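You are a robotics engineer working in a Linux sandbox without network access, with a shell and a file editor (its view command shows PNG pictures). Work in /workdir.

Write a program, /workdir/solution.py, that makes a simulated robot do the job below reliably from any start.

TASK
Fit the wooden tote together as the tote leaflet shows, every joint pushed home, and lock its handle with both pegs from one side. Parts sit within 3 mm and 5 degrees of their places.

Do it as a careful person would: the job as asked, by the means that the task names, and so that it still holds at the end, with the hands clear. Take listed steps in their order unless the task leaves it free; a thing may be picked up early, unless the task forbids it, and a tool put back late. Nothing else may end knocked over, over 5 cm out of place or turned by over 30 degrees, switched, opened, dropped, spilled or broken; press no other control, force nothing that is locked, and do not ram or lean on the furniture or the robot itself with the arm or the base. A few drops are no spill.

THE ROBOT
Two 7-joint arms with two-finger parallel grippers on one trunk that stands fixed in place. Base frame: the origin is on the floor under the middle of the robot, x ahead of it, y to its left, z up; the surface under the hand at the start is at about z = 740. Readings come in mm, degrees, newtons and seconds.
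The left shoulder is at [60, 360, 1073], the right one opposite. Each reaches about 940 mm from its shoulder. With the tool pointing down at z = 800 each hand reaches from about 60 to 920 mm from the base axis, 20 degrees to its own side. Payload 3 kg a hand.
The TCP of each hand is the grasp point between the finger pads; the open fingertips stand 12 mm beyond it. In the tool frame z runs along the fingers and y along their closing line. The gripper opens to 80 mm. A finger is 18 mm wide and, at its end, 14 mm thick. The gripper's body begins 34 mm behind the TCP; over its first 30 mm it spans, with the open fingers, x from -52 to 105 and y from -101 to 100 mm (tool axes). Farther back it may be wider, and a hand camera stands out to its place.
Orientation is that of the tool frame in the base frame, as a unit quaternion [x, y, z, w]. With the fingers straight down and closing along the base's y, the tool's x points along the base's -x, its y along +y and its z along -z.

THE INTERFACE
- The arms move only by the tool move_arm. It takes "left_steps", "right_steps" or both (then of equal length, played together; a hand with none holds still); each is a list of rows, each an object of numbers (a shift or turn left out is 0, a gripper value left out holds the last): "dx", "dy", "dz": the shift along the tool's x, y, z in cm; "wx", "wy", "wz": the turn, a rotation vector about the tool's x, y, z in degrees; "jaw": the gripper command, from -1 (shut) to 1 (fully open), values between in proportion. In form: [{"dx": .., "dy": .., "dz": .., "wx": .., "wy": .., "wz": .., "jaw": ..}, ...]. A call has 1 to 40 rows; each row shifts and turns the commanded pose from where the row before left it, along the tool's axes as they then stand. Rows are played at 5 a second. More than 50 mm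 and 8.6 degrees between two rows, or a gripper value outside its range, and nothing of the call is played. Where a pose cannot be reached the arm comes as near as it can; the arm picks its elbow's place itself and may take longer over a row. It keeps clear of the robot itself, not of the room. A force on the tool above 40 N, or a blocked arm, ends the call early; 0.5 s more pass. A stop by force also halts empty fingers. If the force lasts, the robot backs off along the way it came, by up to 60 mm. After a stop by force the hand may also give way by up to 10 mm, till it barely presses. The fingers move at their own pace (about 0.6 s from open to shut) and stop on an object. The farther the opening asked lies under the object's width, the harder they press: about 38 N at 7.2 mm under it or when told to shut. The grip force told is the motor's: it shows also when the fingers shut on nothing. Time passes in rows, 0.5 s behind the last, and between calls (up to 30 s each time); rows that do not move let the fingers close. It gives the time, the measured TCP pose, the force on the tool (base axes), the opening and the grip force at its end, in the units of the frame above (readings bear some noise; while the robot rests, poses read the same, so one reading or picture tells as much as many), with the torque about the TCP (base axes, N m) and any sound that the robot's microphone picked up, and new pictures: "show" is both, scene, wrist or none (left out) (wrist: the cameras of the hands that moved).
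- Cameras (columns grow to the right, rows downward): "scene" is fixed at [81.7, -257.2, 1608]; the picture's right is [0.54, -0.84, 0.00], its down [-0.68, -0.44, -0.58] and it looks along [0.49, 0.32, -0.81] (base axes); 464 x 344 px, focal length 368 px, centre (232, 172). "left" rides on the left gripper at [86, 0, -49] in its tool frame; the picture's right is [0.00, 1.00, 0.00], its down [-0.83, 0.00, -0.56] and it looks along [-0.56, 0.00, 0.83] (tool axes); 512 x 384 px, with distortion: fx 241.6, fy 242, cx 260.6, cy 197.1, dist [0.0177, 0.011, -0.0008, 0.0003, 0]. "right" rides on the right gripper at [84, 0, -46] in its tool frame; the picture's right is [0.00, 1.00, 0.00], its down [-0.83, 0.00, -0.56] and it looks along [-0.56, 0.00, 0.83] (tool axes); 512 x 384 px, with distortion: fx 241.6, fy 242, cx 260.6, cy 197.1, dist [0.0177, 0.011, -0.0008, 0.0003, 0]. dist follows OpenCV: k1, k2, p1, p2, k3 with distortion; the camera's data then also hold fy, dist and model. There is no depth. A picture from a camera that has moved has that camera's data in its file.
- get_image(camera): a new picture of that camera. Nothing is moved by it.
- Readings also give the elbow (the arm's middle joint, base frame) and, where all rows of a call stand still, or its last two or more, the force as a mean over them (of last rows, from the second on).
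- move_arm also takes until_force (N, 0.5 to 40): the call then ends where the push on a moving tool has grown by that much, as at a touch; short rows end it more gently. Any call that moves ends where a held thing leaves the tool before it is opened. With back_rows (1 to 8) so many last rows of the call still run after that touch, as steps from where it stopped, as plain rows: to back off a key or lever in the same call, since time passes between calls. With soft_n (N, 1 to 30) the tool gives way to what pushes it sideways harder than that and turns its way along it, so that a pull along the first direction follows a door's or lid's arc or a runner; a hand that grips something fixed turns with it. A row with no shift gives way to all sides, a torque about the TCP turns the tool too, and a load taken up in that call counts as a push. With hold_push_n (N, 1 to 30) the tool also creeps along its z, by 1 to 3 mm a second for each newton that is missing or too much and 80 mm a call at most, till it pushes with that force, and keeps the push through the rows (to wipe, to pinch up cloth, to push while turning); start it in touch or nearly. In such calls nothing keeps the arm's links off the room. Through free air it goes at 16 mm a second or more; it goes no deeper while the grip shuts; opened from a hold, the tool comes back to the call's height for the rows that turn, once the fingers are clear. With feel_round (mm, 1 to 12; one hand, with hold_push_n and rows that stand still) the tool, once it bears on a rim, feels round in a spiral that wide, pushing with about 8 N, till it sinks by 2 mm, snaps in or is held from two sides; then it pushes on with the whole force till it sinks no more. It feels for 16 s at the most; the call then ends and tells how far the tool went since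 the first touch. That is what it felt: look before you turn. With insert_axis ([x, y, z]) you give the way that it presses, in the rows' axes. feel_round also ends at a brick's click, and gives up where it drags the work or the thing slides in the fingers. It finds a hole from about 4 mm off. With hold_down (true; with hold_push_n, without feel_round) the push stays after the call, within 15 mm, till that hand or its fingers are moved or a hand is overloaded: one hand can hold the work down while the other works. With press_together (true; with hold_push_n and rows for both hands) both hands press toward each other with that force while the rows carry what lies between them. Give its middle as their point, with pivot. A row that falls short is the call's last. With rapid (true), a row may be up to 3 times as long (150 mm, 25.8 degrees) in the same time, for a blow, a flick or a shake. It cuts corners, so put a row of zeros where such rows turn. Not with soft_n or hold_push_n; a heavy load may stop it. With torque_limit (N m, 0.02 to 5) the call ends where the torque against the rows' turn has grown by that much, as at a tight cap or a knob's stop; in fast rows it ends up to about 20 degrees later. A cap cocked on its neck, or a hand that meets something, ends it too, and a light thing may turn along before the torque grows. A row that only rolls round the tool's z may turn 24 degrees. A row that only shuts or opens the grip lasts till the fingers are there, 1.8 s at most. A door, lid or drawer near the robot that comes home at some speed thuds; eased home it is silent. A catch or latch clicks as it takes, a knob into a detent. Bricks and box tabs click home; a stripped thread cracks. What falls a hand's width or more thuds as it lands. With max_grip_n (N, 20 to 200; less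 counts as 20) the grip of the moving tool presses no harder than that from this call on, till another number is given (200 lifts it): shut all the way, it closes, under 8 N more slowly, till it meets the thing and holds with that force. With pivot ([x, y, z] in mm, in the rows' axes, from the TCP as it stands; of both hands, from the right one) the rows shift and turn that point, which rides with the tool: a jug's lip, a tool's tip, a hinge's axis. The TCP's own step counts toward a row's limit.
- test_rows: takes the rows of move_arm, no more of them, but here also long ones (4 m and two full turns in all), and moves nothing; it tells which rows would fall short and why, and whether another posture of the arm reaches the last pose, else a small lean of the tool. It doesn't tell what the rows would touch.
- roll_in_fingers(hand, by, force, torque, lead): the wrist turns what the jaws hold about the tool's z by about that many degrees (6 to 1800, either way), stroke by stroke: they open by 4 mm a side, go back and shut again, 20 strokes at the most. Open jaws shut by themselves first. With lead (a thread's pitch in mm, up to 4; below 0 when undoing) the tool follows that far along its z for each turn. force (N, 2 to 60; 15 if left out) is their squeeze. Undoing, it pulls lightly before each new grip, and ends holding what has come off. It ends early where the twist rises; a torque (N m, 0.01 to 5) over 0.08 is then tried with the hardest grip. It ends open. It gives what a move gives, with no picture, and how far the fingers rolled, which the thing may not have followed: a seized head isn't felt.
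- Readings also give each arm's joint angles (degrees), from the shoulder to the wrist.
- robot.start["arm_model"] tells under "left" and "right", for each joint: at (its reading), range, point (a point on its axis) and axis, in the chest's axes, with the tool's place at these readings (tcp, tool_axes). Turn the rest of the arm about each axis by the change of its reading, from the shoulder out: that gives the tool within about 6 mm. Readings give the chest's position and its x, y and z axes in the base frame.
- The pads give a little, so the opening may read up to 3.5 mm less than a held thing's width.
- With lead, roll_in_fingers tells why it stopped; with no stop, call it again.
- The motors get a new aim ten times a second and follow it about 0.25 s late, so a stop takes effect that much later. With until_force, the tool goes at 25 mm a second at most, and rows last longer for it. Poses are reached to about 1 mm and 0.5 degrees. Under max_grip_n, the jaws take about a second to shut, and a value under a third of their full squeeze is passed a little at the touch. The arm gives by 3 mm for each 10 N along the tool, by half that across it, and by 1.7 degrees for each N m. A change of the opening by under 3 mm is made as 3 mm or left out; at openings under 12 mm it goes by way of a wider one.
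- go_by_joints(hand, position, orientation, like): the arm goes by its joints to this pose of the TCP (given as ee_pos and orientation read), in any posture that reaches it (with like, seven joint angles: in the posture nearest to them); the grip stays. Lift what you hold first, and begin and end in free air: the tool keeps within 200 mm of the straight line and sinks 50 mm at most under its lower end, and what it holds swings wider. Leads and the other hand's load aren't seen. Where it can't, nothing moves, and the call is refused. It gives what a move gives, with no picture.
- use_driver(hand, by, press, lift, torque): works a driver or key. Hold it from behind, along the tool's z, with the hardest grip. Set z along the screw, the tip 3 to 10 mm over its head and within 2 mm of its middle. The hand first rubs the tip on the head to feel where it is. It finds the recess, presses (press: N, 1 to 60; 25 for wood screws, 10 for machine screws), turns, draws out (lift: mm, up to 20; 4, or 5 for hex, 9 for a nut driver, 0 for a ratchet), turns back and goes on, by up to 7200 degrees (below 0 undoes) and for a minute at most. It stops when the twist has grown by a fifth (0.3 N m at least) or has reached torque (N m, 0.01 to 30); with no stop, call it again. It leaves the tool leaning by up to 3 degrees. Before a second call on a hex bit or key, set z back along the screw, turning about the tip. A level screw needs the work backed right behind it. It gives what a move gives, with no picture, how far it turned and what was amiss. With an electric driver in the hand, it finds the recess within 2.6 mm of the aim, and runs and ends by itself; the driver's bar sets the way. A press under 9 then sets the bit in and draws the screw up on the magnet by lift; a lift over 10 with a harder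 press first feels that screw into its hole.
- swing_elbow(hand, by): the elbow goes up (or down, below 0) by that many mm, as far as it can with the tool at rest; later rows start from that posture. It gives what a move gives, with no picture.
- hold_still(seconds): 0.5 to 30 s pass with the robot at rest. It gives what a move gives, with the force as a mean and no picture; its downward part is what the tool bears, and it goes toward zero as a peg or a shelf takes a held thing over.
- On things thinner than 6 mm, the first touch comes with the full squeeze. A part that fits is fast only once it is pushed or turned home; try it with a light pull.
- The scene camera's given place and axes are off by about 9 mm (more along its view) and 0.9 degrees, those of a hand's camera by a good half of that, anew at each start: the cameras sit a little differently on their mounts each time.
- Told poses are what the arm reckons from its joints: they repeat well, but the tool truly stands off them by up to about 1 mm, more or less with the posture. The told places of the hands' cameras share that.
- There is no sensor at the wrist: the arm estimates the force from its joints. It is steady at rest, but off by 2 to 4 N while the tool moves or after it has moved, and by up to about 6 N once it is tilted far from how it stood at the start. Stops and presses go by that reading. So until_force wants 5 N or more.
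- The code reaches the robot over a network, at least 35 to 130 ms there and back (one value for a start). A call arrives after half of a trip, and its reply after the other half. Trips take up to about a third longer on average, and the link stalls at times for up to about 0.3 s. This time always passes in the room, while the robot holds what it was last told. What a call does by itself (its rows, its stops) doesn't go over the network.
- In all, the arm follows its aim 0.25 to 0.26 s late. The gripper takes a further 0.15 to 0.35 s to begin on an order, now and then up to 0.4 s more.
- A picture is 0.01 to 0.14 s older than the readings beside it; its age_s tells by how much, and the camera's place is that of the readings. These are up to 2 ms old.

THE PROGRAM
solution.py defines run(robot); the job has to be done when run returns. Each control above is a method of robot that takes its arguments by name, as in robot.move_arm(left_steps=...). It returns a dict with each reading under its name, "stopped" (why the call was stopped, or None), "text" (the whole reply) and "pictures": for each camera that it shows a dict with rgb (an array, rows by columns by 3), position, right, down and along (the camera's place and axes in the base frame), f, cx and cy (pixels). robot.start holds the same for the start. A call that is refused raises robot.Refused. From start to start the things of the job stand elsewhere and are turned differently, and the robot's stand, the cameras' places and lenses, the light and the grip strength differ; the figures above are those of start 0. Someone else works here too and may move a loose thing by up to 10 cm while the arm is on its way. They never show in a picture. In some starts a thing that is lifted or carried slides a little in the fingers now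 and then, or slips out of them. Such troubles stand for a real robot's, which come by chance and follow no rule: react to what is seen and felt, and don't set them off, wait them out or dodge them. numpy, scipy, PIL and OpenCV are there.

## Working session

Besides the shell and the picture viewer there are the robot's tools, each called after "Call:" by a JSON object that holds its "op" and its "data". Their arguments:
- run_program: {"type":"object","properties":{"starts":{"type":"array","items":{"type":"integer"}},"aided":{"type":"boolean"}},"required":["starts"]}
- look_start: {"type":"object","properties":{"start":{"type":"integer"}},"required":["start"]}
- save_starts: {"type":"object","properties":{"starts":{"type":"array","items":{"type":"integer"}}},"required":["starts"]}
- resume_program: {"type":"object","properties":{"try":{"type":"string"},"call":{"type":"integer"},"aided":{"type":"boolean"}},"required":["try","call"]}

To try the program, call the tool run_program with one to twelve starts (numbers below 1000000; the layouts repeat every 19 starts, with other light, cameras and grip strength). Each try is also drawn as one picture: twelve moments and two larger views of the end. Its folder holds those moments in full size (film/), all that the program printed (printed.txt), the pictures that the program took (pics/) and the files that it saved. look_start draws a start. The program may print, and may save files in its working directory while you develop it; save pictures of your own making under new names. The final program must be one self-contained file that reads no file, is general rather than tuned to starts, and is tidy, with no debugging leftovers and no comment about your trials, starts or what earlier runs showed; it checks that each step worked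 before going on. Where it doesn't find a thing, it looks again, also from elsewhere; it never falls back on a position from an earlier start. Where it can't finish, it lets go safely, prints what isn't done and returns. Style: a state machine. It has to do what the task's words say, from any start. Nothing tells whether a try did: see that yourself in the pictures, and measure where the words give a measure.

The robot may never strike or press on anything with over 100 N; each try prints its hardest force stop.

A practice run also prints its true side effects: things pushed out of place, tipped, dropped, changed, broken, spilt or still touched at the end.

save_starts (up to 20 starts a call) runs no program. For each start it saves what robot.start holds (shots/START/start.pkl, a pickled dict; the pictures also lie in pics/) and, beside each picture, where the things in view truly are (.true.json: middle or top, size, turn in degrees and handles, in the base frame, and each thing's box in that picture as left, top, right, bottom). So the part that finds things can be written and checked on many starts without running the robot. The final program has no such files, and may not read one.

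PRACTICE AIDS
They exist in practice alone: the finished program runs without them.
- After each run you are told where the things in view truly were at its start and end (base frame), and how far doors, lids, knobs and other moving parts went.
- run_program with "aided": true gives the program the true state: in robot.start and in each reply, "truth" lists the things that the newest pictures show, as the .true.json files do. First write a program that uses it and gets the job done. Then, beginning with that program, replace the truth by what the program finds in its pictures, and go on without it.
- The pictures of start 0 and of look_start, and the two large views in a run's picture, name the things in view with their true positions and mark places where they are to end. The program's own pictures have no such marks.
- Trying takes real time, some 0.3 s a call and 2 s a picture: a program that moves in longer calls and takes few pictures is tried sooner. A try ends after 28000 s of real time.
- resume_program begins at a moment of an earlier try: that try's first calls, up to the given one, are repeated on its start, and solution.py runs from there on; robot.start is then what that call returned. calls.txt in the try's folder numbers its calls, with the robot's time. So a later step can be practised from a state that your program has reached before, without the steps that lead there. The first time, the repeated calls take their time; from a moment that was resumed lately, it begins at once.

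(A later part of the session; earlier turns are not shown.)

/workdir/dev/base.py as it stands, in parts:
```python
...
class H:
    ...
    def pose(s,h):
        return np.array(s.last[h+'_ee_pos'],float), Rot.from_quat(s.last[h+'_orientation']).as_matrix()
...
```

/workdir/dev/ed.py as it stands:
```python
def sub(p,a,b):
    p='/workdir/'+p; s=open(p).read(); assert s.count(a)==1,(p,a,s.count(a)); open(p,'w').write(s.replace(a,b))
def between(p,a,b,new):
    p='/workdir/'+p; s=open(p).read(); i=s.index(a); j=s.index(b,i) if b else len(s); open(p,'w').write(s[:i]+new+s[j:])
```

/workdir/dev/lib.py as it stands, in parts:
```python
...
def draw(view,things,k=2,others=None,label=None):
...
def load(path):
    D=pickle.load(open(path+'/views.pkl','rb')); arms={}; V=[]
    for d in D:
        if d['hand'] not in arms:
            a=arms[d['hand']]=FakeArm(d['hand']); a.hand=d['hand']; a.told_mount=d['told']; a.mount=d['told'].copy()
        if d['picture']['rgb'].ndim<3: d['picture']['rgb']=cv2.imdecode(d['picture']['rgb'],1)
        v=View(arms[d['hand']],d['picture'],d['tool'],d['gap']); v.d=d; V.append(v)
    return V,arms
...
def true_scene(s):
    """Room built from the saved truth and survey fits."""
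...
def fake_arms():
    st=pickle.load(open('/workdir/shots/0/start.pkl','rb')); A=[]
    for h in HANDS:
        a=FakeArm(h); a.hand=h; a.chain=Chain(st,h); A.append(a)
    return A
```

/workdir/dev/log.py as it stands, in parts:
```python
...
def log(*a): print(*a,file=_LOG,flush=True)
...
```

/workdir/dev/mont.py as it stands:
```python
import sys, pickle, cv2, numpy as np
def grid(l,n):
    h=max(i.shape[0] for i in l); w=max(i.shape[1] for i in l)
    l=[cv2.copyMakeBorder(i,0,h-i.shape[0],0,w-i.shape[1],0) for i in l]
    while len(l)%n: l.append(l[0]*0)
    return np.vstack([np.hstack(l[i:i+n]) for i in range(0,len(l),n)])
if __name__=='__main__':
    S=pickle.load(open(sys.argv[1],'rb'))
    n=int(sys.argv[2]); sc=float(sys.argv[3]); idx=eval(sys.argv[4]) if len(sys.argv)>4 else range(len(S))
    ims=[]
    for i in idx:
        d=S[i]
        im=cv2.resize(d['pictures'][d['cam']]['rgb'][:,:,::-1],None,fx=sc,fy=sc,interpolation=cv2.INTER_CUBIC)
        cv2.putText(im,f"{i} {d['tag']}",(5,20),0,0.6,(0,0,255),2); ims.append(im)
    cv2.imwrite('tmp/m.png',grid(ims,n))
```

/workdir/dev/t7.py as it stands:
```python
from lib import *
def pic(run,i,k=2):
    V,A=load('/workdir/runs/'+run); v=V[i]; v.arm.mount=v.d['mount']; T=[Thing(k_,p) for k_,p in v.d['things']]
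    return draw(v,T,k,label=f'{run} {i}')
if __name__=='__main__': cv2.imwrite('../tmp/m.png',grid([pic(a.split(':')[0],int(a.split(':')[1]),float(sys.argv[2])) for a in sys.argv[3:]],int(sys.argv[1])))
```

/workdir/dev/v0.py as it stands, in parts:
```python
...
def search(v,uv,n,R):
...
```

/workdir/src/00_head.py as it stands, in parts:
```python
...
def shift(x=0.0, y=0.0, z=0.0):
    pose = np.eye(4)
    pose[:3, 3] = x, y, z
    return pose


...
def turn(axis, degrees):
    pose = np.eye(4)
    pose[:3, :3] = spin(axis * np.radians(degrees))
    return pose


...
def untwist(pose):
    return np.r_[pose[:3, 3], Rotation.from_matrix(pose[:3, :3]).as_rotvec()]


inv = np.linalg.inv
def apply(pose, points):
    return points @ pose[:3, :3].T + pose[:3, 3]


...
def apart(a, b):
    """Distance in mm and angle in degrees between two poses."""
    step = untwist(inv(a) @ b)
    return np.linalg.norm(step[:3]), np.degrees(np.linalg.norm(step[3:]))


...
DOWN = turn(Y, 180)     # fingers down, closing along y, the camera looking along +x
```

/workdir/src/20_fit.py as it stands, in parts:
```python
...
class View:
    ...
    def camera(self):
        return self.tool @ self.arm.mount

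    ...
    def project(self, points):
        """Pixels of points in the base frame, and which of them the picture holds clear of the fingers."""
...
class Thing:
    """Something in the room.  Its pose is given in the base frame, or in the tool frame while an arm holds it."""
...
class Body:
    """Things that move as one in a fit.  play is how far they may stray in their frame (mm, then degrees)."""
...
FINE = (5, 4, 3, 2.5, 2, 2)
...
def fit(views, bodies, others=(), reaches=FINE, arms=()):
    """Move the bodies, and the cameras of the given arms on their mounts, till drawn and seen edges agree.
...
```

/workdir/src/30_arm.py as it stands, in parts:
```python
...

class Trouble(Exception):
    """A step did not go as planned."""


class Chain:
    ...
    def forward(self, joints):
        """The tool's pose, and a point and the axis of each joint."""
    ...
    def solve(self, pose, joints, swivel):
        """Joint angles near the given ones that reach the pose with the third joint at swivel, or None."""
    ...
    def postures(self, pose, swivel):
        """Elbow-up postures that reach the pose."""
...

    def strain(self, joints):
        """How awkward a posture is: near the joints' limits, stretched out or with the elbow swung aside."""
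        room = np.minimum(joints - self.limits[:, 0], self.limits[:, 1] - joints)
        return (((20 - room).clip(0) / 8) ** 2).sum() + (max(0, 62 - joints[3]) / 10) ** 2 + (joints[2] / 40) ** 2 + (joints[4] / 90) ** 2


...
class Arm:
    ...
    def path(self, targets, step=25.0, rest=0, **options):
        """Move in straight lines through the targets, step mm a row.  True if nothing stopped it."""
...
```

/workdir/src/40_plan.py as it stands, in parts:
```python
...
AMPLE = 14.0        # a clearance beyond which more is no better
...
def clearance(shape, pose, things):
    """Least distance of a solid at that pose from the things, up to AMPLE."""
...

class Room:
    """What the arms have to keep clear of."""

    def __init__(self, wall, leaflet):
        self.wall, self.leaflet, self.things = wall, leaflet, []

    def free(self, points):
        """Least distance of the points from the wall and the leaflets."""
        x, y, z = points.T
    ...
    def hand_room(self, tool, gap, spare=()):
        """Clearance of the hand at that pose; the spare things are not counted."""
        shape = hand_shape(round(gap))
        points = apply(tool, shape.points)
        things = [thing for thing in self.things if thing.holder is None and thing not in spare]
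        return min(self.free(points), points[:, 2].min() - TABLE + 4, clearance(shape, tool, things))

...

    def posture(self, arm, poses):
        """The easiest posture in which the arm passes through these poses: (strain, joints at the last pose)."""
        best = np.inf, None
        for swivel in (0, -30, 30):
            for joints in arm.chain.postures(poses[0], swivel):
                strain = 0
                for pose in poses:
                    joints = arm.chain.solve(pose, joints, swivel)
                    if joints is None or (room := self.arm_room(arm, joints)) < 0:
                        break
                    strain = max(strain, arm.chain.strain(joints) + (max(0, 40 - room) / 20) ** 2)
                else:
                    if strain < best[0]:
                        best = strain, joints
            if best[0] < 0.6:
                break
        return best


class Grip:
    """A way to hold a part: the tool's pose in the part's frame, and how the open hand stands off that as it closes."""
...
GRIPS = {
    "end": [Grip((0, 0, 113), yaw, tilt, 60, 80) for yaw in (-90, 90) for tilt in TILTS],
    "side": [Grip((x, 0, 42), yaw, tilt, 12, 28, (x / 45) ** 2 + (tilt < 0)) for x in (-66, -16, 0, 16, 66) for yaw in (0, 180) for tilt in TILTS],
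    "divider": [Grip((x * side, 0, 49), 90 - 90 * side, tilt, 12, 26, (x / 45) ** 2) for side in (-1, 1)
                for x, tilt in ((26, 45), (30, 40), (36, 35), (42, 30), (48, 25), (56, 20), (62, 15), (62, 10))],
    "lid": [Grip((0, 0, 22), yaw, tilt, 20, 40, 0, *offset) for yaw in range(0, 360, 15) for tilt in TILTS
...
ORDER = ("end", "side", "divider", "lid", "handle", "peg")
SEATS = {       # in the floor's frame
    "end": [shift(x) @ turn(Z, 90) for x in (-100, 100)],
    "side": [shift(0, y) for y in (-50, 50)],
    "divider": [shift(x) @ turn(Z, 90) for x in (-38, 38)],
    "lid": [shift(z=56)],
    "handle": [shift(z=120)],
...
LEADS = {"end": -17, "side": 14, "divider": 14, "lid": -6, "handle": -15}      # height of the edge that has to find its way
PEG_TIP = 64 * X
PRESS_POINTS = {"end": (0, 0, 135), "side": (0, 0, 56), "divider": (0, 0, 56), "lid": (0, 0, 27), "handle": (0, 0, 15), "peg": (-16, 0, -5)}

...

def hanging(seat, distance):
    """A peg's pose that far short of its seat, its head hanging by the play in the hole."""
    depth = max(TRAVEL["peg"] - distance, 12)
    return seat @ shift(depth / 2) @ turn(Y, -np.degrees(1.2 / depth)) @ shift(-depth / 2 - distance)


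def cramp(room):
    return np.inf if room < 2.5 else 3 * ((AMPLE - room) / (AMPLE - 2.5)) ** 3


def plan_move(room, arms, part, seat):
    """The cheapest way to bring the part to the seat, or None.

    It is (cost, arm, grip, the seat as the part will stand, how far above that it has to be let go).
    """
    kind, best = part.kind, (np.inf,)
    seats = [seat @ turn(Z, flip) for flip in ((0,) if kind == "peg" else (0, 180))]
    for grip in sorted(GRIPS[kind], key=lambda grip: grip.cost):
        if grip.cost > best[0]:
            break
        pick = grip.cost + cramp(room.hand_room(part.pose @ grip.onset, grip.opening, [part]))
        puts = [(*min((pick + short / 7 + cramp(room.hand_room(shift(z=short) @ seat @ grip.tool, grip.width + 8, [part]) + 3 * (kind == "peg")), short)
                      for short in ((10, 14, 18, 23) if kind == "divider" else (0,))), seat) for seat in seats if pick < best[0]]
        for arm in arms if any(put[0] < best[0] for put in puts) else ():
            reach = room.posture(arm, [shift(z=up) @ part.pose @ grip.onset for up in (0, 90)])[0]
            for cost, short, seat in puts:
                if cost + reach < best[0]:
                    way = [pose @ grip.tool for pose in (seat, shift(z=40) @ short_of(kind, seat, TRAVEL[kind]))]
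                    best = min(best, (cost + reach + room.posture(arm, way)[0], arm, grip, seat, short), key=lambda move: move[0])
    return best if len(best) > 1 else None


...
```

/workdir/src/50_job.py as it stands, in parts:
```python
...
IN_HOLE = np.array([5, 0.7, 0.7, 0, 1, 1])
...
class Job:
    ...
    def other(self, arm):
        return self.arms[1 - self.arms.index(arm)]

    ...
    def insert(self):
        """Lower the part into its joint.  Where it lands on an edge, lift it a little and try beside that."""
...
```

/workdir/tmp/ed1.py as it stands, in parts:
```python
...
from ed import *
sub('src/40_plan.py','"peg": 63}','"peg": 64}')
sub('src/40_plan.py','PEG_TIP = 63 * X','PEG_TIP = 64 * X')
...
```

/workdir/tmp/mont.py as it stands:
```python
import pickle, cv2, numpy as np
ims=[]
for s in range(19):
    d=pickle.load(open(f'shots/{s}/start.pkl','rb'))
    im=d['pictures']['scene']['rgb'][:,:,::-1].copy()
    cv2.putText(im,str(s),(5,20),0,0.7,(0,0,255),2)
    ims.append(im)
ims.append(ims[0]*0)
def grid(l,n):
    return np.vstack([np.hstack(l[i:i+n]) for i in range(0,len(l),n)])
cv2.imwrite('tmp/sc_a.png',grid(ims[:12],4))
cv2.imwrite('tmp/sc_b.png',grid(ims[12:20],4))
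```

View /workdir/tmp/m.png

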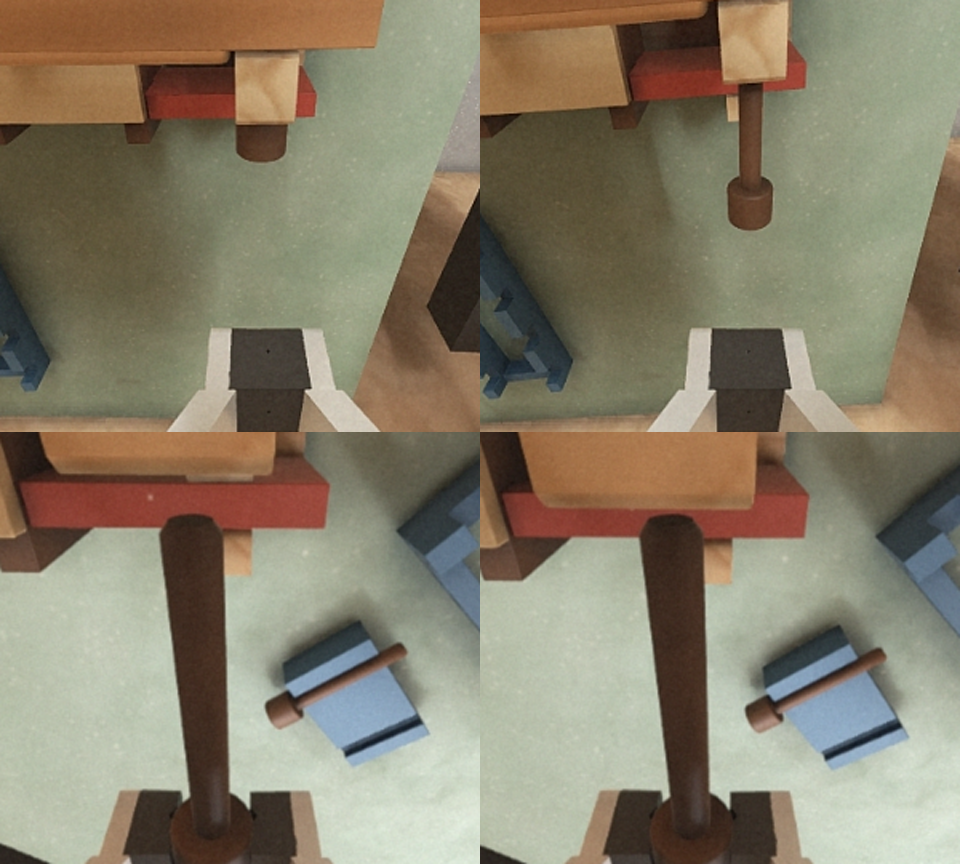

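```bash
cd /workdir/dev; python - <<'E'
from lib import *
A=fake_arms(); c=A[1].chain
T,P,W=c.forward(c.zero); print(c.zero); print(np.c_[P,W]); print(apply(inv(T),P)); print(c.limits.T)
E
grep -h REFUSED ../runs/*/log.txt | cut -c1-330 | sort | uniq | head -5; grep -h 'STOP.*as much as was asked' ../runs/039_start48/log.txt | head -1; grep -n -o 'the force on the tool changed.\{0,400\}' -rh ../runs/00*/printed.txt 2>/dev/null | head -2; ls ../runs/039_start43 ../runs/039_start43/film
```

```text
[  5.52  -1.25   2.67 122.07   0.07  59.18   8.17]
[[  59.9  -360.   1073.      0.      0.      1.  ]
 [  59.9  -360.   1073.     -0.1     1.      0.  ]
 [  53.   -360.7  1388.9    -0.02   -0.      1.  ]
 [ 134.7  -348.9  1390.7    -0.14    0.99   -0.  ]
 [ 502.9  -296.   1264.9     0.85    0.12   -0.51]
 [ 502.9  -296.   1264.9    -0.14    0.99    0.  ]
 [ 590.   -283.5  1157.9     0.      0.     -1.  ]]
[[ 530.07  -76.71  -15.11]
 [ 530.07  -76.71  -15.11]
 [ 536.97  -77.38 -331.01]
 [ 455.27  -65.55 -332.81]
 [  87.09  -12.51 -207.  ]
 [  87.09  -12.51 -207.  ]
 [   0.      0.01 -100.  ]]
[[-164.  -99. -164.    6. -164.  -33. -209.]
 [ 164.   99.  164.  174.  164.  179.  119.]]
    REFUSED it found no way there; nothing moved [ 21.   48.5  -0.4  65.6  19.9  51.  101. ] [  49.01   40.      0.01   81.29   -1.19   38.5  -176.84] [811.  -38.2 967.3] yaw 90.86 tilt [19.71  9.31] [580.01 237.18 969.11] yaw 46.66 tilt [19.81 -0.07]
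    REFUSED it found no way there; nothing moved [ 28.3  24.7   0.1  97.    0.4  58.4 -64.1] [55.12 35.   -0.   80.46 -0.26 64.35 -9.62] [644.5 -43.3 987.4] yaw -87.73 tilt [-0.25  0.24] [471.96 230.5  987.38] yaw -115.13 tilt [-0.15 -0.25]
    REFUSED it found no way there; nothing moved [-11.4 -47.    0.3 148.   -0.2  78.9 -11.2] [  33.08   11.21   -0.    117.99   78.32   44.56 -114.09] [ 360.2 -419.6 1149.8] yaw -179.89 tilt [ 0.   -0.34] [ 555.45   59.12 1043.06] yaw -89.97 tilt [-47.47  -0.42]
    REFUSED it found no way there; nothing moved [20.7 35.2  0.4 88.2 22.4 42.  97. ] [  48.99   29.17   -0.     99.5    -1.42   31.13 -176.58] [755.6 -62.6 967.8] yaw 90.86 tilt [19.71  9.31] [540.61 191.93 969.11] yaw 46.66 tilt [19.81 -0.07]
    STOP left stopped in row 6 (left hand): the force on the tool changed by as much as was asked; the commanded pose now lies on the row's line, as far along as th
../runs/039_start43:
calls.txt
film
film.png
log.txt
pics
printed.txt
snap.pkl
solution.py
views.pkl

../runs/039_start43/film:
00_0s.png
01_25s.png
02_63s.png
03_85s.png
04_109s.png
05_152s.png
06_191s.png
07_262s.png
08_328s.png
09_407s.png
10_559s.png
11_617s.png
```

```bash
cd /workdir; cat > tmp/ed2.py <<'E'
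import sys; sys.path.insert(0,'/workdir/dev')
from ed import *
sub('src/30_arm.py','''    def strain(self''','''    def skeleton(self, joints):
        """Centres of balls of radius GIRTH that cover the forearm, the wrist and the hand."""
        tool, points, axes = self.forward(joints)
        forearm = np.linspace(points[3], points[4], 9)
        return np.vstack([forearm, forearm[4:] + 70 * axes[5], forearm[4:] - 70 * axes[5], apply(tool, HAND_BALLS)])

    def strain(self''')
sub('src/30_arm.py','''class Trouble(Exception):''','''GIRTH = 55
HAND_BALLS = np.array([(0, -55, -65), (0, 55, -65), (65, 0, -70), (0, 0, -65), (0, 0, -130), (0, 0, -190), (0, 0, -245)], float)


class Trouble(Exception):''')
between('src/40_plan.py','def hanging(','def cramp(','')
sub('src/40_plan.py','''def plan_move(''','''def arms_apart(arm, joints, other, other_joints):
    """The gap between the two arms in these postures."""
    balls, others = arm.chain.skeleton(joints), other.chain.skeleton(other_joints)
    return np.linalg.norm(balls[:, None] - others, axis=2).min() - 2 * GIRTH


def plan_hold(room, arm, seat, worker, postures):
    """How the arm can best hold the tote down while the worker, in these postures, pushes a peg into the seat.

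    A fingertip rests on each prong of the other fork.  It gives the cost, the tool's pose and the joints.
    """
    best = np.inf, None, None
    top = seat @ shift(30, 0, 15) @ turn(Z, -90 * np.sign(apply(inv(seat), room.things[0].pose[:3, 3])[1])) @ shift(x=-200)
    for tilt in (0, 12, 24, 36):
        tool = top @ DOWN @ turn(Y, -tilt) @ shift(-9 * (tilt > 0), 0, -12)
        cost = (tilt / 20) ** 2 + cramp(room.hand_room(shift(z=AMPLE) @ tool, HOLD_GAP))
        strain, joints = room.posture(arm, [shift(z=60) @ tool, tool]) if cost < best[0] else (np.inf, None)
        if joints is not None:
            gap = min(arms_apart(arm, joints, worker, posture) for posture in postures)
            best = min(best, (cost + strain + cramp(gap / 3), tool, joints), key=lambda hold: hold[0])
    return best


def plan_move(''')
sub('src/40_plan.py','PEG_TIP = 64 * X','PEG_TIP = 64 * X\nHOLD_GAP = 26')
E
python tmp/ed2.py; cd dev; cat > t14.py <<'E'
from lib import *
A=fake_arms()
for s in range(19):
    r=true_scene(s); floor=r.things[0]; line=f'{s:2d}'
    for k in ORDER[:-1]:
        for p,x in zip([t for t in r.things if t.kind==k],SEATS[k]): p.pose=floor.pose@x
    peg=[t for t in r.things if t.kind=='peg'][0]; g=GRIPS['peg']; g=min(g,key=lambda g:g.cost)
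    for x in SEATS['peg']:
        seat=floor.pose@x; line+=' |'
        for a,b in (A,A[::-1]):
            st,j=r.posture(a,[seat@shift(-70)@g.tool,seat@g.tool])
            if j is None: line+='   --      '; continue
            j0=a.chain.solve(seat@shift(-70)@g.tool,j,j[2])
            c,tool,jb=plan_hold(r,b,seat,a,[j,j0])
            line+=f' {st:3.0f}+{c:4.1f}'+(f'/{arms_apart(a,j,b,jb):3.0f}' if jb is not None else '    ')
    print(line)
E
python t14.py
```

```text
 0 |   0+ inf       1+ inf     |   0+ inf       1+ 1.6/ 29 |   2+ 4.4/ 25   --       |   --         0+ inf    
 1 |   1+ inf       0+ 1.2/ 60 |   4+ 0.0/ 34   --       |   0+ inf       0+ 0.0/ 37 |   0+ 0.8/ 29   --      
 2 |   --         0+ 1.8/ 25 |   --         --       |   0+ inf       2+ 1.5/ 42 |   0+ 4.5/ 18   1+ inf    
 3 |   0+ 0.0/ 38   --       |   0+ inf       4+ 0.0/ 36 |   0+ 0.0/ 38   --       |   0+ inf       0+ 0.0/ 38
 4 |   0+ 0.0/ 38   0+ inf     |   0+ inf       0+ 0.6/ 35 |   0+ 1.3/ 29   0+ inf     |   0+ inf       1+ 0.0/ 38
 5 |   --         0+ inf     |   5+ 3.1/ 14   --       |   0+ inf       0+ 1.5/ 40 |   0+ 5.9/ 48   --      
 6 |   0+ inf       0+ 0.0/ 38 |   0+ 0.4/ 39   0+ inf     |   0+ inf       0+ 0.4/ 45 |   0+ 0.0/ 38   0+ inf    
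 7 |   0+ 0.0/ 38   0+ inf     |   0+ inf       0+ 0.0/ 38 |   1+ 0.0/ 38   0+ inf     |   0+ inf       0+ 0.0/ 38
 8 |   1+ inf       0+ 2.0/ 36 |   --         --       |   0+ inf       0+ 0.4/ 33 |   0+ 1.6/ 45   --      
 9 |   2+ 1.9/ 24   0+ inf     |   0+ inf       --       |   0+ inf       2+ inf     |   0+ inf       --      
10 |   --         0+ 3.3/ 13 |   2+ 4.3/  9   3+ inf     |   0+ inf       --       |   0+ inf       2+ inf    
11 |   0+ 0.0/ 38   --       |   0+ inf       0+ 0.0/ 38 |   0+ 0.0/ 38   0+ inf     |   0+ inf       0+ 0.0/ 38
12 |   0+ 0.0/ 38   --       |   0+ inf       0+ 0.2/ 38 |   4+ 0.0/ 38   0+ inf     |   0+ inf       0+ 0.2/ 38
13 |   0+ 3.7/ 28   3+ inf     |   0+ inf       0+ 1.4/ 52 |   --         --       |   5+ inf       0+ 2.1/ 22
14 |   0+ inf       1+ 0.0/ 38 |   0+ 1.5/ 54   0+ inf     |   0+ inf       0+ 2.1/ 54 |   0+ 0.1/ 32   0+ inf    
15 |   0+ 0.2/ 30   --       |   7+ inf       --       |   0+ 0.2/ 30   --       |   0+ inf       0+ 0.0/ 38
16 |   1+ inf       --       |   0+ inf       --       |   0+ inf       --       |   0+ inf       --      
17 |   0+ inf       0+ 0.0/ 38 |   1+ 0.0/ 38   0+ inf     |   0+ inf       0+ 0.0/ 38 |   0+ 0.0/ 38   --      
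18 |   0+ inf       --       |   0+ inf       3+ 3.9/ 22 |   1+ 4.9/ 17   --       |   --         0+ inf    
```

```bash
cd /workdir; cat > tmp/ed3.py <<'E'
import sys; sys.path.insert(0,'/workdir/dev')
from ed import *
between('src/40_plan.py','def arms_apart(','def plan_move(','''def fingertips(point, yaw, tilt):
    """The tool's pose with the lowest edge of the shut fingers at that point."""
    return Grip(point, yaw, tilt, 0, 0).tool @ shift(9 * np.sign(tilt), 0, -12)


def plan_hold(room, arm, floor, seat, worker):
    """How the arm can best hold the tote down at its other end while a peg goes into the seat.

    worker is the skeleton of the arm that pushes the peg.  It gives the cost, the tool's pose and the joints.
    """
    best, end = (np.inf, None, None), -apply(inv(floor), seat[:3, 3])[0]
    for tilt, yaw in itertools.product((0, -20, 20, -40, 40), range(0, 360, 30)):
        tool = floor @ fingertips((end, 0, 135), yaw, tilt)
        cost = (tilt / 25) ** 2 + crowding(apply(tool, HAND_BALLS), worker)
        if cost < best[0] and (cost := cost + cramp(room.hand_room(shift(z=AMPLE) @ tool, 0))) < best[0]:
            strain, joints = room.posture(arm, [shift(z=60) @ tool, tool], worker)
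            best = min(best, (cost + strain, tool, joints), key=lambda hold: hold[0])
    return best


''')
sub('src/40_plan.py','\nHOLD_GAP = 26','')
sub('src/40_plan.py','''def cramp(room):
    return np.inf if room < 2.5 else 3 * ((AMPLE - room) / (AMPLE - 2.5)) ** 3


''','')
sub('src/40_plan.py','''class Room:''','''def cramp(room):
    """The cost of a clearance."""
    return np.inf if room < 2.5 else 3 * (max(AMPLE - room, 0) / (AMPLE - 2.5)) ** 3


def crowding(balls, others):
    """The cost of the gap between two skeletons."""
    return cramp((np.linalg.norm(balls[:, None] - others, axis=2).min() - 2 * GIRTH) / 4)


class Room:''')
sub('src/40_plan.py','''def posture(self, arm, poses):
        """The easiest posture in which the arm passes through these poses: (strain, joints at the last pose)."""''','''def posture(self, arm, poses, other=None):
        """The easiest posture in which the arm passes through these poses, clear of the other arm's skeleton.

        It gives the strain and the joints at the last pose.
        """''')
sub('src/40_plan.py','''                    strain = max(strain, arm.chain.strain(joints) + (max(0, 40 - room) / 20) ** 2)''','''                    crowd = 0 if other is None else crowding(arm.chain.skeleton(joints), other)
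                    strain = max(strain, arm.chain.strain(joints) + (max(0, 40 - room) / 20) ** 2 + crowd)''')
sub('dev/t14.py','''c,tool,jb=plan_hold(r,b,seat,a,[j,j0])''','''W=np.vstack([a.chain.skeleton(q) for q in (j,j0)]); c,tool,jb=plan_hold(r,b,floor.pose,seat,W)''')
sub('dev/t14.py','arms_apart(a,j,b,jb)','np.linalg.norm(b.chain.skeleton(jb)[:,None]-W,axis=2).min()-110')
E
python tmp/ed3.py; cd dev; time python t14.py
```

```text
 0 |   0+ inf       1+ inf     |   0+ inf       1+ 1.3/ 44 |   2+ 3.1/ 70   --       |   --         0+ 3.8/ 29
 1 |   1+ inf       0+ 0.8/ 45 |   4+ 0.7/ 34   --       |   0+ inf       0+ 0.3/ 37 |   0+ 1.3/ 48   --      
 2 |   --         0+ 2.6/ 16 |   --         --       |   0+ inf       2+ 0.9/ 39 |   0+ 5.9/ 48   1+ inf    
 3 |   0+ 0.4/ 38   --       |   0+ inf       4+ 0.4/ 36 |   0+ 0.2/ 40   --       |   0+ inf       0+ 0.2/ 40
 4 |   0+ 0.2/ 40   0+ inf     |   0+ inf       0+ 1.1/ 51 |   0+ 0.8/ 44   0+ inf     |   0+ inf       1+ 0.2/ 40
 5 |   --         0+ 3.3/ 41 |   5+ 4.1/ 47   --       |   0+ inf       0+ 0.8/ 40 |   0+ inf       --      
 6 |   0+ inf       0+ 0.2/ 40 |   0+ 0.7/ 57   0+ inf     |   0+ inf       0+ 0.8/ 54 |   0+ 0.2/ 40   0+ inf    
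 7 |   0+ 0.2/ 40   0+ inf     |   0+ inf       0+ 0.4/ 38 |   1+ 0.2/ 40   0+ inf     |   0+ inf       0+ 0.2/ 40
 8 |   1+ inf       0+ 1.8/ 29 |   --         --       |   0+ inf       0+ 0.7/ 55 |   0+ 4.4/ 71   --      
 9 |   2+ 0.8/ 54   0+ inf     |   0+ inf       --       |   0+ 5.7/ 30   2+ 2.7/ 50 |   0+ inf       --      
10 |   --         0+ 3.2/ 41 |   2+10.3/ 11   3+ inf     |   0+ inf       --       |   0+ inf       2+ inf    
11 |   0+ 0.4/ 38   --       |   0+ inf       0+ 0.3/ 39 |   0+ 0.2/ 40   0+ inf     |   0+ inf       0+ 0.2/ 40
12 |   0+ 0.2/ 40   --       |   0+ inf       0+ 0.6/ 38 |   4+ 0.2/ 40   0+ inf     |   0+ inf       0+ 0.4/ 40
13 |   0+ inf       3+ inf     |   0+ inf       0+ 0.8/ 45 |   --         --       |   5+ 8.3/ 15   0+ 2.7/ 44
14 |   0+ inf       1+ 0.2/ 40 |   0+ 1.2/ 45   0+ 7.6/ 14 |   0+ inf       0+ 3.9/ 32 |   0+ 0.6/ 32   0+ inf    
15 |   0+ 0.7/ 55   --       |   7+ inf       --       |   0+ 0.6/ 30   --       |   0+ inf       0+ 0.4/ 34
16 |   1+ 7.9/ 14   --       |   0+ 3.8/ 29   --       |   0+ inf       --       |   0+ inf       --      
17 |   0+ inf       0+ 0.2/ 40 |   1+ 0.2/ 40   0+ inf     |   0+ inf       0+ 0.2/ 40 |   0+ 0.4/ 38   --      
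18 |   0+ inf       --       |   0+ inf       3+ 1.8/ 30 |   1+ 4.1/ 57   --       |   --         0+ 5.1/ 16
real	0m21.433s
user	0m21.452s
sys	0m0.062s
```

```bash
cd /workdir; sed -i 's/itertools.product((0, -20, 20, -40, 40), range(0, 360, 30))/itertools.product((0, -20, 20, -40, 40, -60, 60), range(0, 360, 30))/; s/cost = (tilt \/ 25) \*\* 2 + crowding/cost = (tilt \/ 45) ** 2 + crowding/' src/40_plan.py; cd dev; time python t14.py
```

```text
 0 |   0+ inf       1+ inf     |   0+ inf       1+ 0.8/ 44 |   2+ 1.3/ 70   --       |   --         0+ 2.0/ 29
 1 |   1+ inf       0+ 0.3/ 45 |   4+ 0.3/ 57   --       |   0+ inf       0+ 0.3/ 55 |   0+ 0.9/ 48   --      
 2 |   --         0+ 0.8/ 55 |   --         --       |   0+ inf       2+ 0.4/ 39 |   0+ 4.1/ 48   1+ inf    
 3 |   0+ 0.3/ 55   --       |   0+ inf       4+ 0.3/ 55 |   0+ 0.2/ 40   --       |   0+ inf       0+ 0.2/ 40
 4 |   0+ 0.2/ 40   0+ inf     |   0+ inf       0+ 0.7/ 51 |   0+ 0.3/ 44   0+ 5.9/ 11 |   0+ inf       1+ 0.2/ 40
 5 |   --         0+ 1.5/ 41 |   5+ 2.3/ 47   --       |   0+ inf       0+ 0.4/ 40 |   0+ 5.8/ 34   --      
 6 |   0+ inf       0+ 0.2/ 40 |   0+ 0.2/ 57   0+ inf     |   0+ inf       0+ 0.4/ 54 |   0+ 0.2/ 40   0+ inf    
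 7 |   0+ 0.2/ 40   0+ inf     |   0+ inf       0+ 0.4/ 38 |   1+ 0.2/ 40   0+ inf     |   0+ inf       0+ 0.2/ 40
 8 |   1+ inf       0+ 0.9/ 52 |   --         --       |   0+ inf       0+ 0.2/ 55 |   0+ 2.7/ 71   --      
 9 |   2+ 0.3/ 54   0+ inf     |   0+ inf       --       |   0+ 3.9/ 30   2+ 1.0/ 50 |   0+ inf       --      
10 |   --         0+ 1.5/ 41 |   2+ 6.6/ 68   3+ inf     |   0+ 4.9/ 22   --       |   0+ inf       2+12.1/ 68
11 |   0+ 0.3/ 57   --       |   0+ inf       0+ 0.3/ 39 |   0+ 0.2/ 40   0+ inf     |   0+ inf       0+ 0.2/ 40
12 |   0+ 0.2/ 40   --       |   0+ inf       0+ 0.6/ 38 |   4+ 0.2/ 40   0+ inf     |   0+ inf       0+ 0.4/ 40
13 |   0+ 5.5/ 54   3+ inf     |   0+ inf       0+ 0.3/ 45 |   --         --       |   5+ 5.0/ 28   0+ 0.9/ 44
14 |   0+ inf       1+ 0.2/ 40 |   0+ 0.8/ 45   0+ 2.6/ 40 |   0+ inf       0+ 2.8/ 29 |   0+ 0.2/ 55   0+ inf    
15 |   0+ 0.3/ 55   --       |   7+ inf       --       |   0+ 0.3/ 55   --       |   0+ inf       0+ 0.2/ 58
16 |   1+ 3.9/ 28   --       |   0+ 2.0/ 29   --       |   0+ inf       --       |   0+ inf       --      
17 |   0+ inf       0+ 0.2/ 40 |   1+ 0.2/ 40   0+ inf     |   0+ inf       0+ 0.2/ 40 |   0+ 0.3/ 57   --      
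18 |   0+ inf       --       |   0+ inf       3+ 0.9/ 63 |   1+ 2.4/ 57   --       |   --         0+ 2.7/ 34
real	0m36.852s
user	0m36.713s
sys	0m0.064s
```

```bash
cd /workdir; python - <<'E'
import glob,re,numpy as np,collections
D=collections.defaultdict(list)
for d in sorted(glob.glob('/workdir/runs/03[49]*')):
    ok=True
    for l in open(d+'/log.txt'):
        if l.startswith('Trouble'): break
        if l.startswith('choose '): kind=l.split()[1]
        if l.startswith('== '): st=l.split()[1]
        if m:=re.search(r'see (\w+) \d+ m (\S+)/(\d+)',l): D['see',kind].append(float(m[2]))
        if (m:=re.search(r'in hand \d+ m (\S+)/(\d+)',l)) and st in('fetch','align'): D['hand',kind].append(float(m[1]))
        if (m:=re.search(r'  tote m (\S+)/(\d+)',l)): D['tote',kind].append(float(m[1]))
        if (m:=re.search(r'seated \d+ m (\S+)/(\d+).*? m (\S+)/',l)) and d>'/workdir/runs/039': D['seated',kind].append(float(m[1])); D['seated tote',kind].append(float(m[3]))
        if m:=re.search(r'survey \[(.*?)\]',l):
            for n,x in zip(('floor','long','short','rest','lid','handle'),re.findall(r'\d\.\d+',m[1])): D['survey',n].append(float(x))
for k in sorted(D): print(k,len(D[k]),np.sort(D[k])[:4],np.median(D[k]).round(2))
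E
sed -n '/^REFIT/,$p' runs/039_start44/log.txt | head -12 | cut -c1-130; grep -h '  press ' runs/039*/log.txt | wc -l;  grep -B1 '^== press' runs/039*/log.txt | grep seated | cut -c1-140 | head -30 | grep -v TRUE | cut -c6-16,25-150 | head -20
```

```text
('hand', 'divider') 104 [0.87 0.88 0.89 0.89] 0.98
('hand', 'end') 147 [0.78 0.79 0.8  0.8 ] 0.88
('hand', 'handle') 42 [0.67 0.75 0.77 0.8 ] 0.92
('hand', 'lid') 43 [0.47 0.49 0.58 0.6 ] 0.77
('hand', 'peg') 73 [0.76 0.77 0.79 0.8 ] 0.94
('hand', 'side') 132 [0.76 0.77 0.79 0.81] 0.92
('seated', 'divider') 11 [0.96 0.97 0.97 0.98] 0.99
('seated', 'end') 16 [0.75 0.78 0.79 0.8 ] 0.85
('seated', 'handle') 7 [0.88 0.89 0.9  0.94] 0.94
('seated', 'lid') 4 [0.84 0.84 0.92 0.93] 0.88
('seated', 'peg') 22 [0.77 0.81 0.83 0.85] 0.9
('seated', 'side') 16 [0.92 0.93 0.93 0.94] 0.96
('seated tote', 'divider') 11 [0.76 0.8  0.85 0.86] 0.86
('seated tote', 'end') 16 [0.81 0.85 0.87 0.88] 0.93
('seated tote', 'handle') 7 [0.82 0.83 0.84 0.85] 0.85
('seated tote', 'lid') 4 [0.73 0.76 0.8  0.83] 0.78
('seated tote', 'peg') 22 [0.73 0.74 0.79 0.8 ] 0.86
('seated tote', 'side') 16 [0.72 0.76 0.79 0.83] 0.84
('see', 'divider') 62 [0.9  0.93 0.97 0.97] 1.0
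('see', 'end') 80 [0.72 0.75 0.76 0.77] 0.86
('see', 'handle') 24 [0.76 0.78 0.83 0.84] 0.91
('see', 'lid') 26 [0.45 0.77 0.78 0.78] 0.83
('see', 'peg') 38 [0.68 0.71 0.85 0.87] 0.92
('see', 'side') 70 [0.76 0.83 0.84 0.86] 0.97
('survey', 'floor') 20 [0.89 0.9  0.9  0.91] 0.94
('survey', 'handle') 20 [0.81 0.93 0.93 0.93] 0.95
('survey', 'lid') 20 [0.8  0.82 0.82 0.82] 0.85
('survey', 'long') 20 [0.82 0.82 0.83 0.83] 0.86
('survey', 'rest') 20 [0.81 0.82 0.82 0.82] 0.86
('survey', 'short') 20 [0.86 0.92 0.92 0.93] 0.94
('tote', 'divider') 76 [0.74 0.76 0.76 0.77] 0.85
('tote', 'end') 107 [0.76 0.81 0.82 0.83] 0.95
('tote', 'handle') 30 [0.85 0.85 0.85 0.86] 0.88
('tote', 'lid') 31 [0.75 0.76 0.76 0.76] 0.81
('tote', 'peg') 54 [0.72 0.73 0.74 0.75] 0.84
('tote', 'side') 97 [0.72 0.73 0.75 0.76] 0.85
REFIT 47 m 0.74/423 [-0.1  3.7 -0.2  0.3 -0.1 -0.1] true-est [12.6 -0.4 -0.1]
== choose t=353.2 real=321
choose divider left 5.1 ((26, 0, 49), 0, 45, 0, 0) 10
== fetch t=353.2 real=321
  see divider 53 m 0.79/110 [-1.1  0.3  0.1  0.4  0.  -0.1] true-est [13.7 -0.4 -0.1]
  see divider 54 m 0.82/247 [-0.6  0.5 -0.2  0.6  0.  -0. ] true-est [14.4 -0.6  0. ]
  gap 11.7 [-0.9  0.1  2.2]
  in hand 55 m 0.77/52 [-0.1 -0.   0.1  0.   0.5 -0.1] 11.7
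== bring t=374.6 real=335
== align t=379.3 real=339
  in hand 56 m 0.76/52 [-0.4 -0.1  0.4  0.   1.7 -0.1] 11.7
  tote m 0.89/864 [-0.2  0.   0.3  0.2 -0.  -0. ] true-est [-0.5 -0.9 -0.3]
20
039_start43-  seated 76 m 0.85/59 [-48.1   0.   -4.4  -0.   -4.2   0.4] m 0.90/400 [-0.5 -1.   0.2 -0.2 -0.1  0.6] true-est [-2
039_start43-  seated 77 m 0.88/59 [-48.1  -1.6  -4.3  -0.   -4.2   1.1] m 0.86/464 [-1.   5.6  0.3 -0.1 -0.  -2.4] true-est [-3
039_start43-  seated 78 m 0.88/61 [-49.2  -2.5  -5.7  -0.1  -5.6   1.7] m 0.88/469 [-1.   6.   0.5 -0.  -0.1 -2.8] true-est [-2
039_start43-  seated 79 m 0.90/41 [-24.7  -0.5  -1.4  -0.   -1.4  -0.2] m 0.85/449 [ 0.   0.5  0.2  0.1 -0.   0. ] true-est [ 0
039_start43-  seated 96 m 0.96/45 [-32.3  -1.   -2.1   0.   -2.3   0.1] m 0.88/438 [-0.3 -0.1  1.1  0.1  0.1 -0.2] true-est [ 0
039_start43-  seated 97 m 0.94/32 [-10.8  -0.4  -1.   -0.   -1.2   0. ] m 0.88/488 [-0.   0.2  1.3 -0.1  0.2  0.1] true-est [-0
039_start47-  seated 77 m 0.94/73 [-42.6   0.4  -2.9   0.   -2.8  -0.2] m 0.89/371 [ 0.4  1.5  0.1  0.1 -0.3 -0.5] true-est [-0
039_start47-  seated 78 m 0.90/60 [-47.2   1.8  -5.1   0.   -5.3  -1.5] m 0.91/411 [-1.4 -8.4  0.1  0.2 -0.3  4. ] true-est [-0
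039_start47-  seated 79 m 0.90/59 [-47.4   2.3  -4.8   0.1  -4.9  -1.9] m 0.90/470 [-1.1 -6.5  0.5  0.1 -0.1  3.1] true-est [-0
039_start47-  seated 80 m 0.89/47 [-32.8   0.9  -2.   -0.   -2.1  -0.2] m 0.83/533 [-0.1 -0.2  0.5  0.1 -0.2 -0. ] true-est [ 0
039_start47-  seated 81 m 0.85/34 [-17.    0.5  -1.1  -0.   -1.4  -0.1] m 0.84/512 [ 0.  -0.3  0.8  0.  -0.2  0. ] true-est [ 0
039_start48-  seated 73 m 0.94/178 [ 3.3  0.6  1.5  0.1 -0.8  0.1] m 0.84/706 [ 0.4 -1.1  0.  -0.  -0.   0. ] true-est [ 1.   0
039_start48-  seated 74 m 0.89/160 [ 2.4  0.4  2.  -0.1 -0.9  0.2] m 0.83/695 [-0.1 -0.3  0.3 -0.   0.3 -0. ] true-est [ 0.7 -0
039_start48-  seated 75 m 0.88/160 [ 1.9  0.4  1.8 -0.4 -0.7  0.2] m 0.85/691 [0.  0.  0.4 0.  0.4 0. ] true-est [ 1.6  0.4 -2.
039_start48-  seated 96 m 0.99/67 [-43.3  -2.   -3.8   0.   -3.   -0.4] m 0.73/338 [-0.3  1.3  0.4 -0.3  0.1 -0.8] true-est [-0
039_start48-  seated 97 m 0.98/57 [-24.1   0.4  -1.2  -0.   -1.3   0.2] m 0.74/441 [-0.1 -0.   1.5 -0.  -0.1  0.1] true-est [ 0
039_start48-  seated 98 m 0.94/23 [-5.3  0.3 -0.8 -0.  -1.2  0. ] m 0.81/423 [ 0.2 -0.4  1.1 -0.1 -0.2  0. ] true-est [ 0.4  0.
039_start48-  seated 114 m 0.92/59 [-45.1  -1.7  -3.7  -0.1  -3.6   1.7] m 0.90/389 [ 0.5  0.6 -0.2  0.2  0.1  0.3] true-est [ 
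039_start48-  seated 115 m 0.98/43 [-28.2  -0.   -1.7  -0.   -1.8   0.2] m 0.84/445 [ 0.2 -1.4  0.   0.2  0.  -0.5] true-est [-
039_start48-  seated 116 m 0.83/23 [-5.5  0.3 -0.8 -0.  -1.2  0. ] m 0.85/440 [0.1 0.3 0.1 0.2 0.  0.1] true-est [ 1.2 -2.7 -0.
```

```bash
cd /workdir/dev; python - <<'E'
from t7 import *
ims=[]
for run,i,c in (('039_start41',41,0),('039_start41',40,0),('039_start46',40,0),('039_start44',48,0)):
    V,A=load('/workdir/runs/'+run); v=V[i]
    ims.append(v.rgb[:,:,::-1].copy())
cv2.imwrite('../tmp/m.png',grid(ims,2))
E
```

```text
(no output)
```

View /workdir/tmp/m.png

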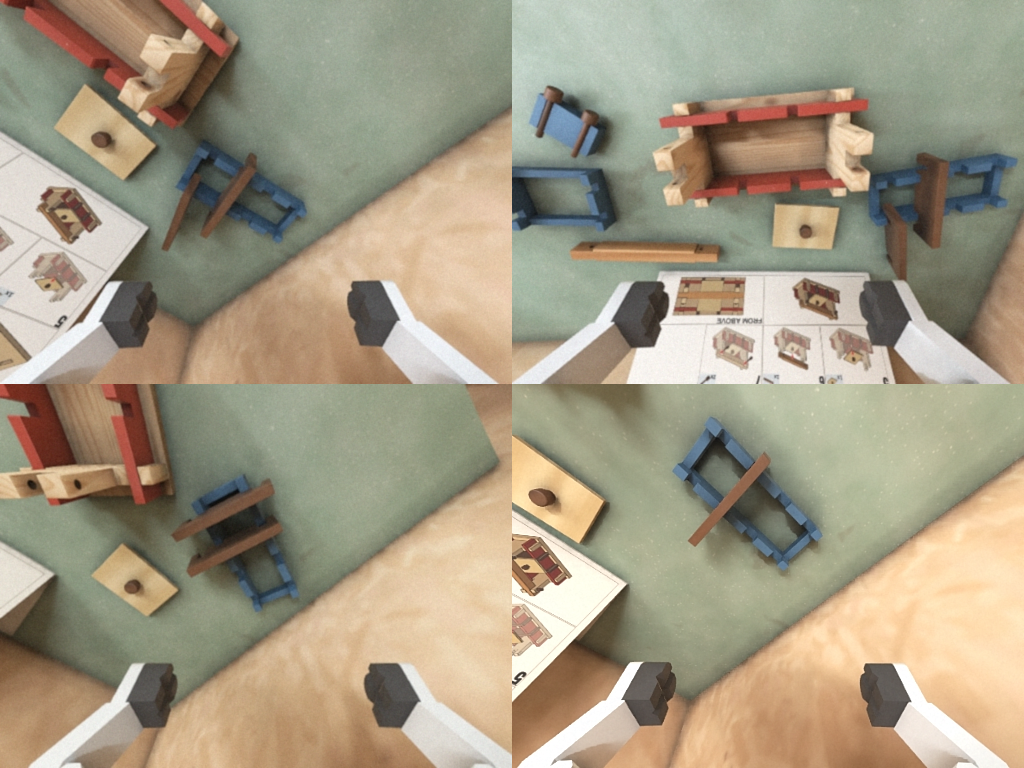

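```bash
cd /workdir/dev; python - <<'E'
from t7 import *
V,A=load('/workdir/runs/039_start47'); v=V[82]; v.arm.mount=v.d['mount']; T=[Thing(k,p) for k,p in V[83].d['things']]
fl=T[0].pose; peg=min((t for t in T if t.kind=='peg'),key=lambda t:-t.pose[2,3])
seat=min((fl@s for s in SEATS['peg']),key=lambda s:apart(s,peg.pose)[0]); ims=[]
for d in (0,4.5):
    peg.pose=seat@shift(-d); im=draw(v,T,6); c=v.project(seat[None,:3,3])[0][0].astype(int)*6
    ims.append(im[c[1]-170:c[1]+230,c[0]-200:c[0]+200])
    b=Body([peg],IN_HOLE); fit([v],[b],T,FINE); print(b.match,b.count,untwist(inv(seat)@peg.pose))
print(apply(inv(seat),v.camera[:3,3]))
cv2.imwrite('../tmp/m.png',grid(ims,2))
E
```

```text
0.8333333333333334 12 [ 0.04  0.24 -0.09  0.   -0.   -0.  ]
0.8695652173913043 23 [-4.37  0.23 -0.11  0.    0.   -0.  ]
[ 43.26   6.71 128.57]
```

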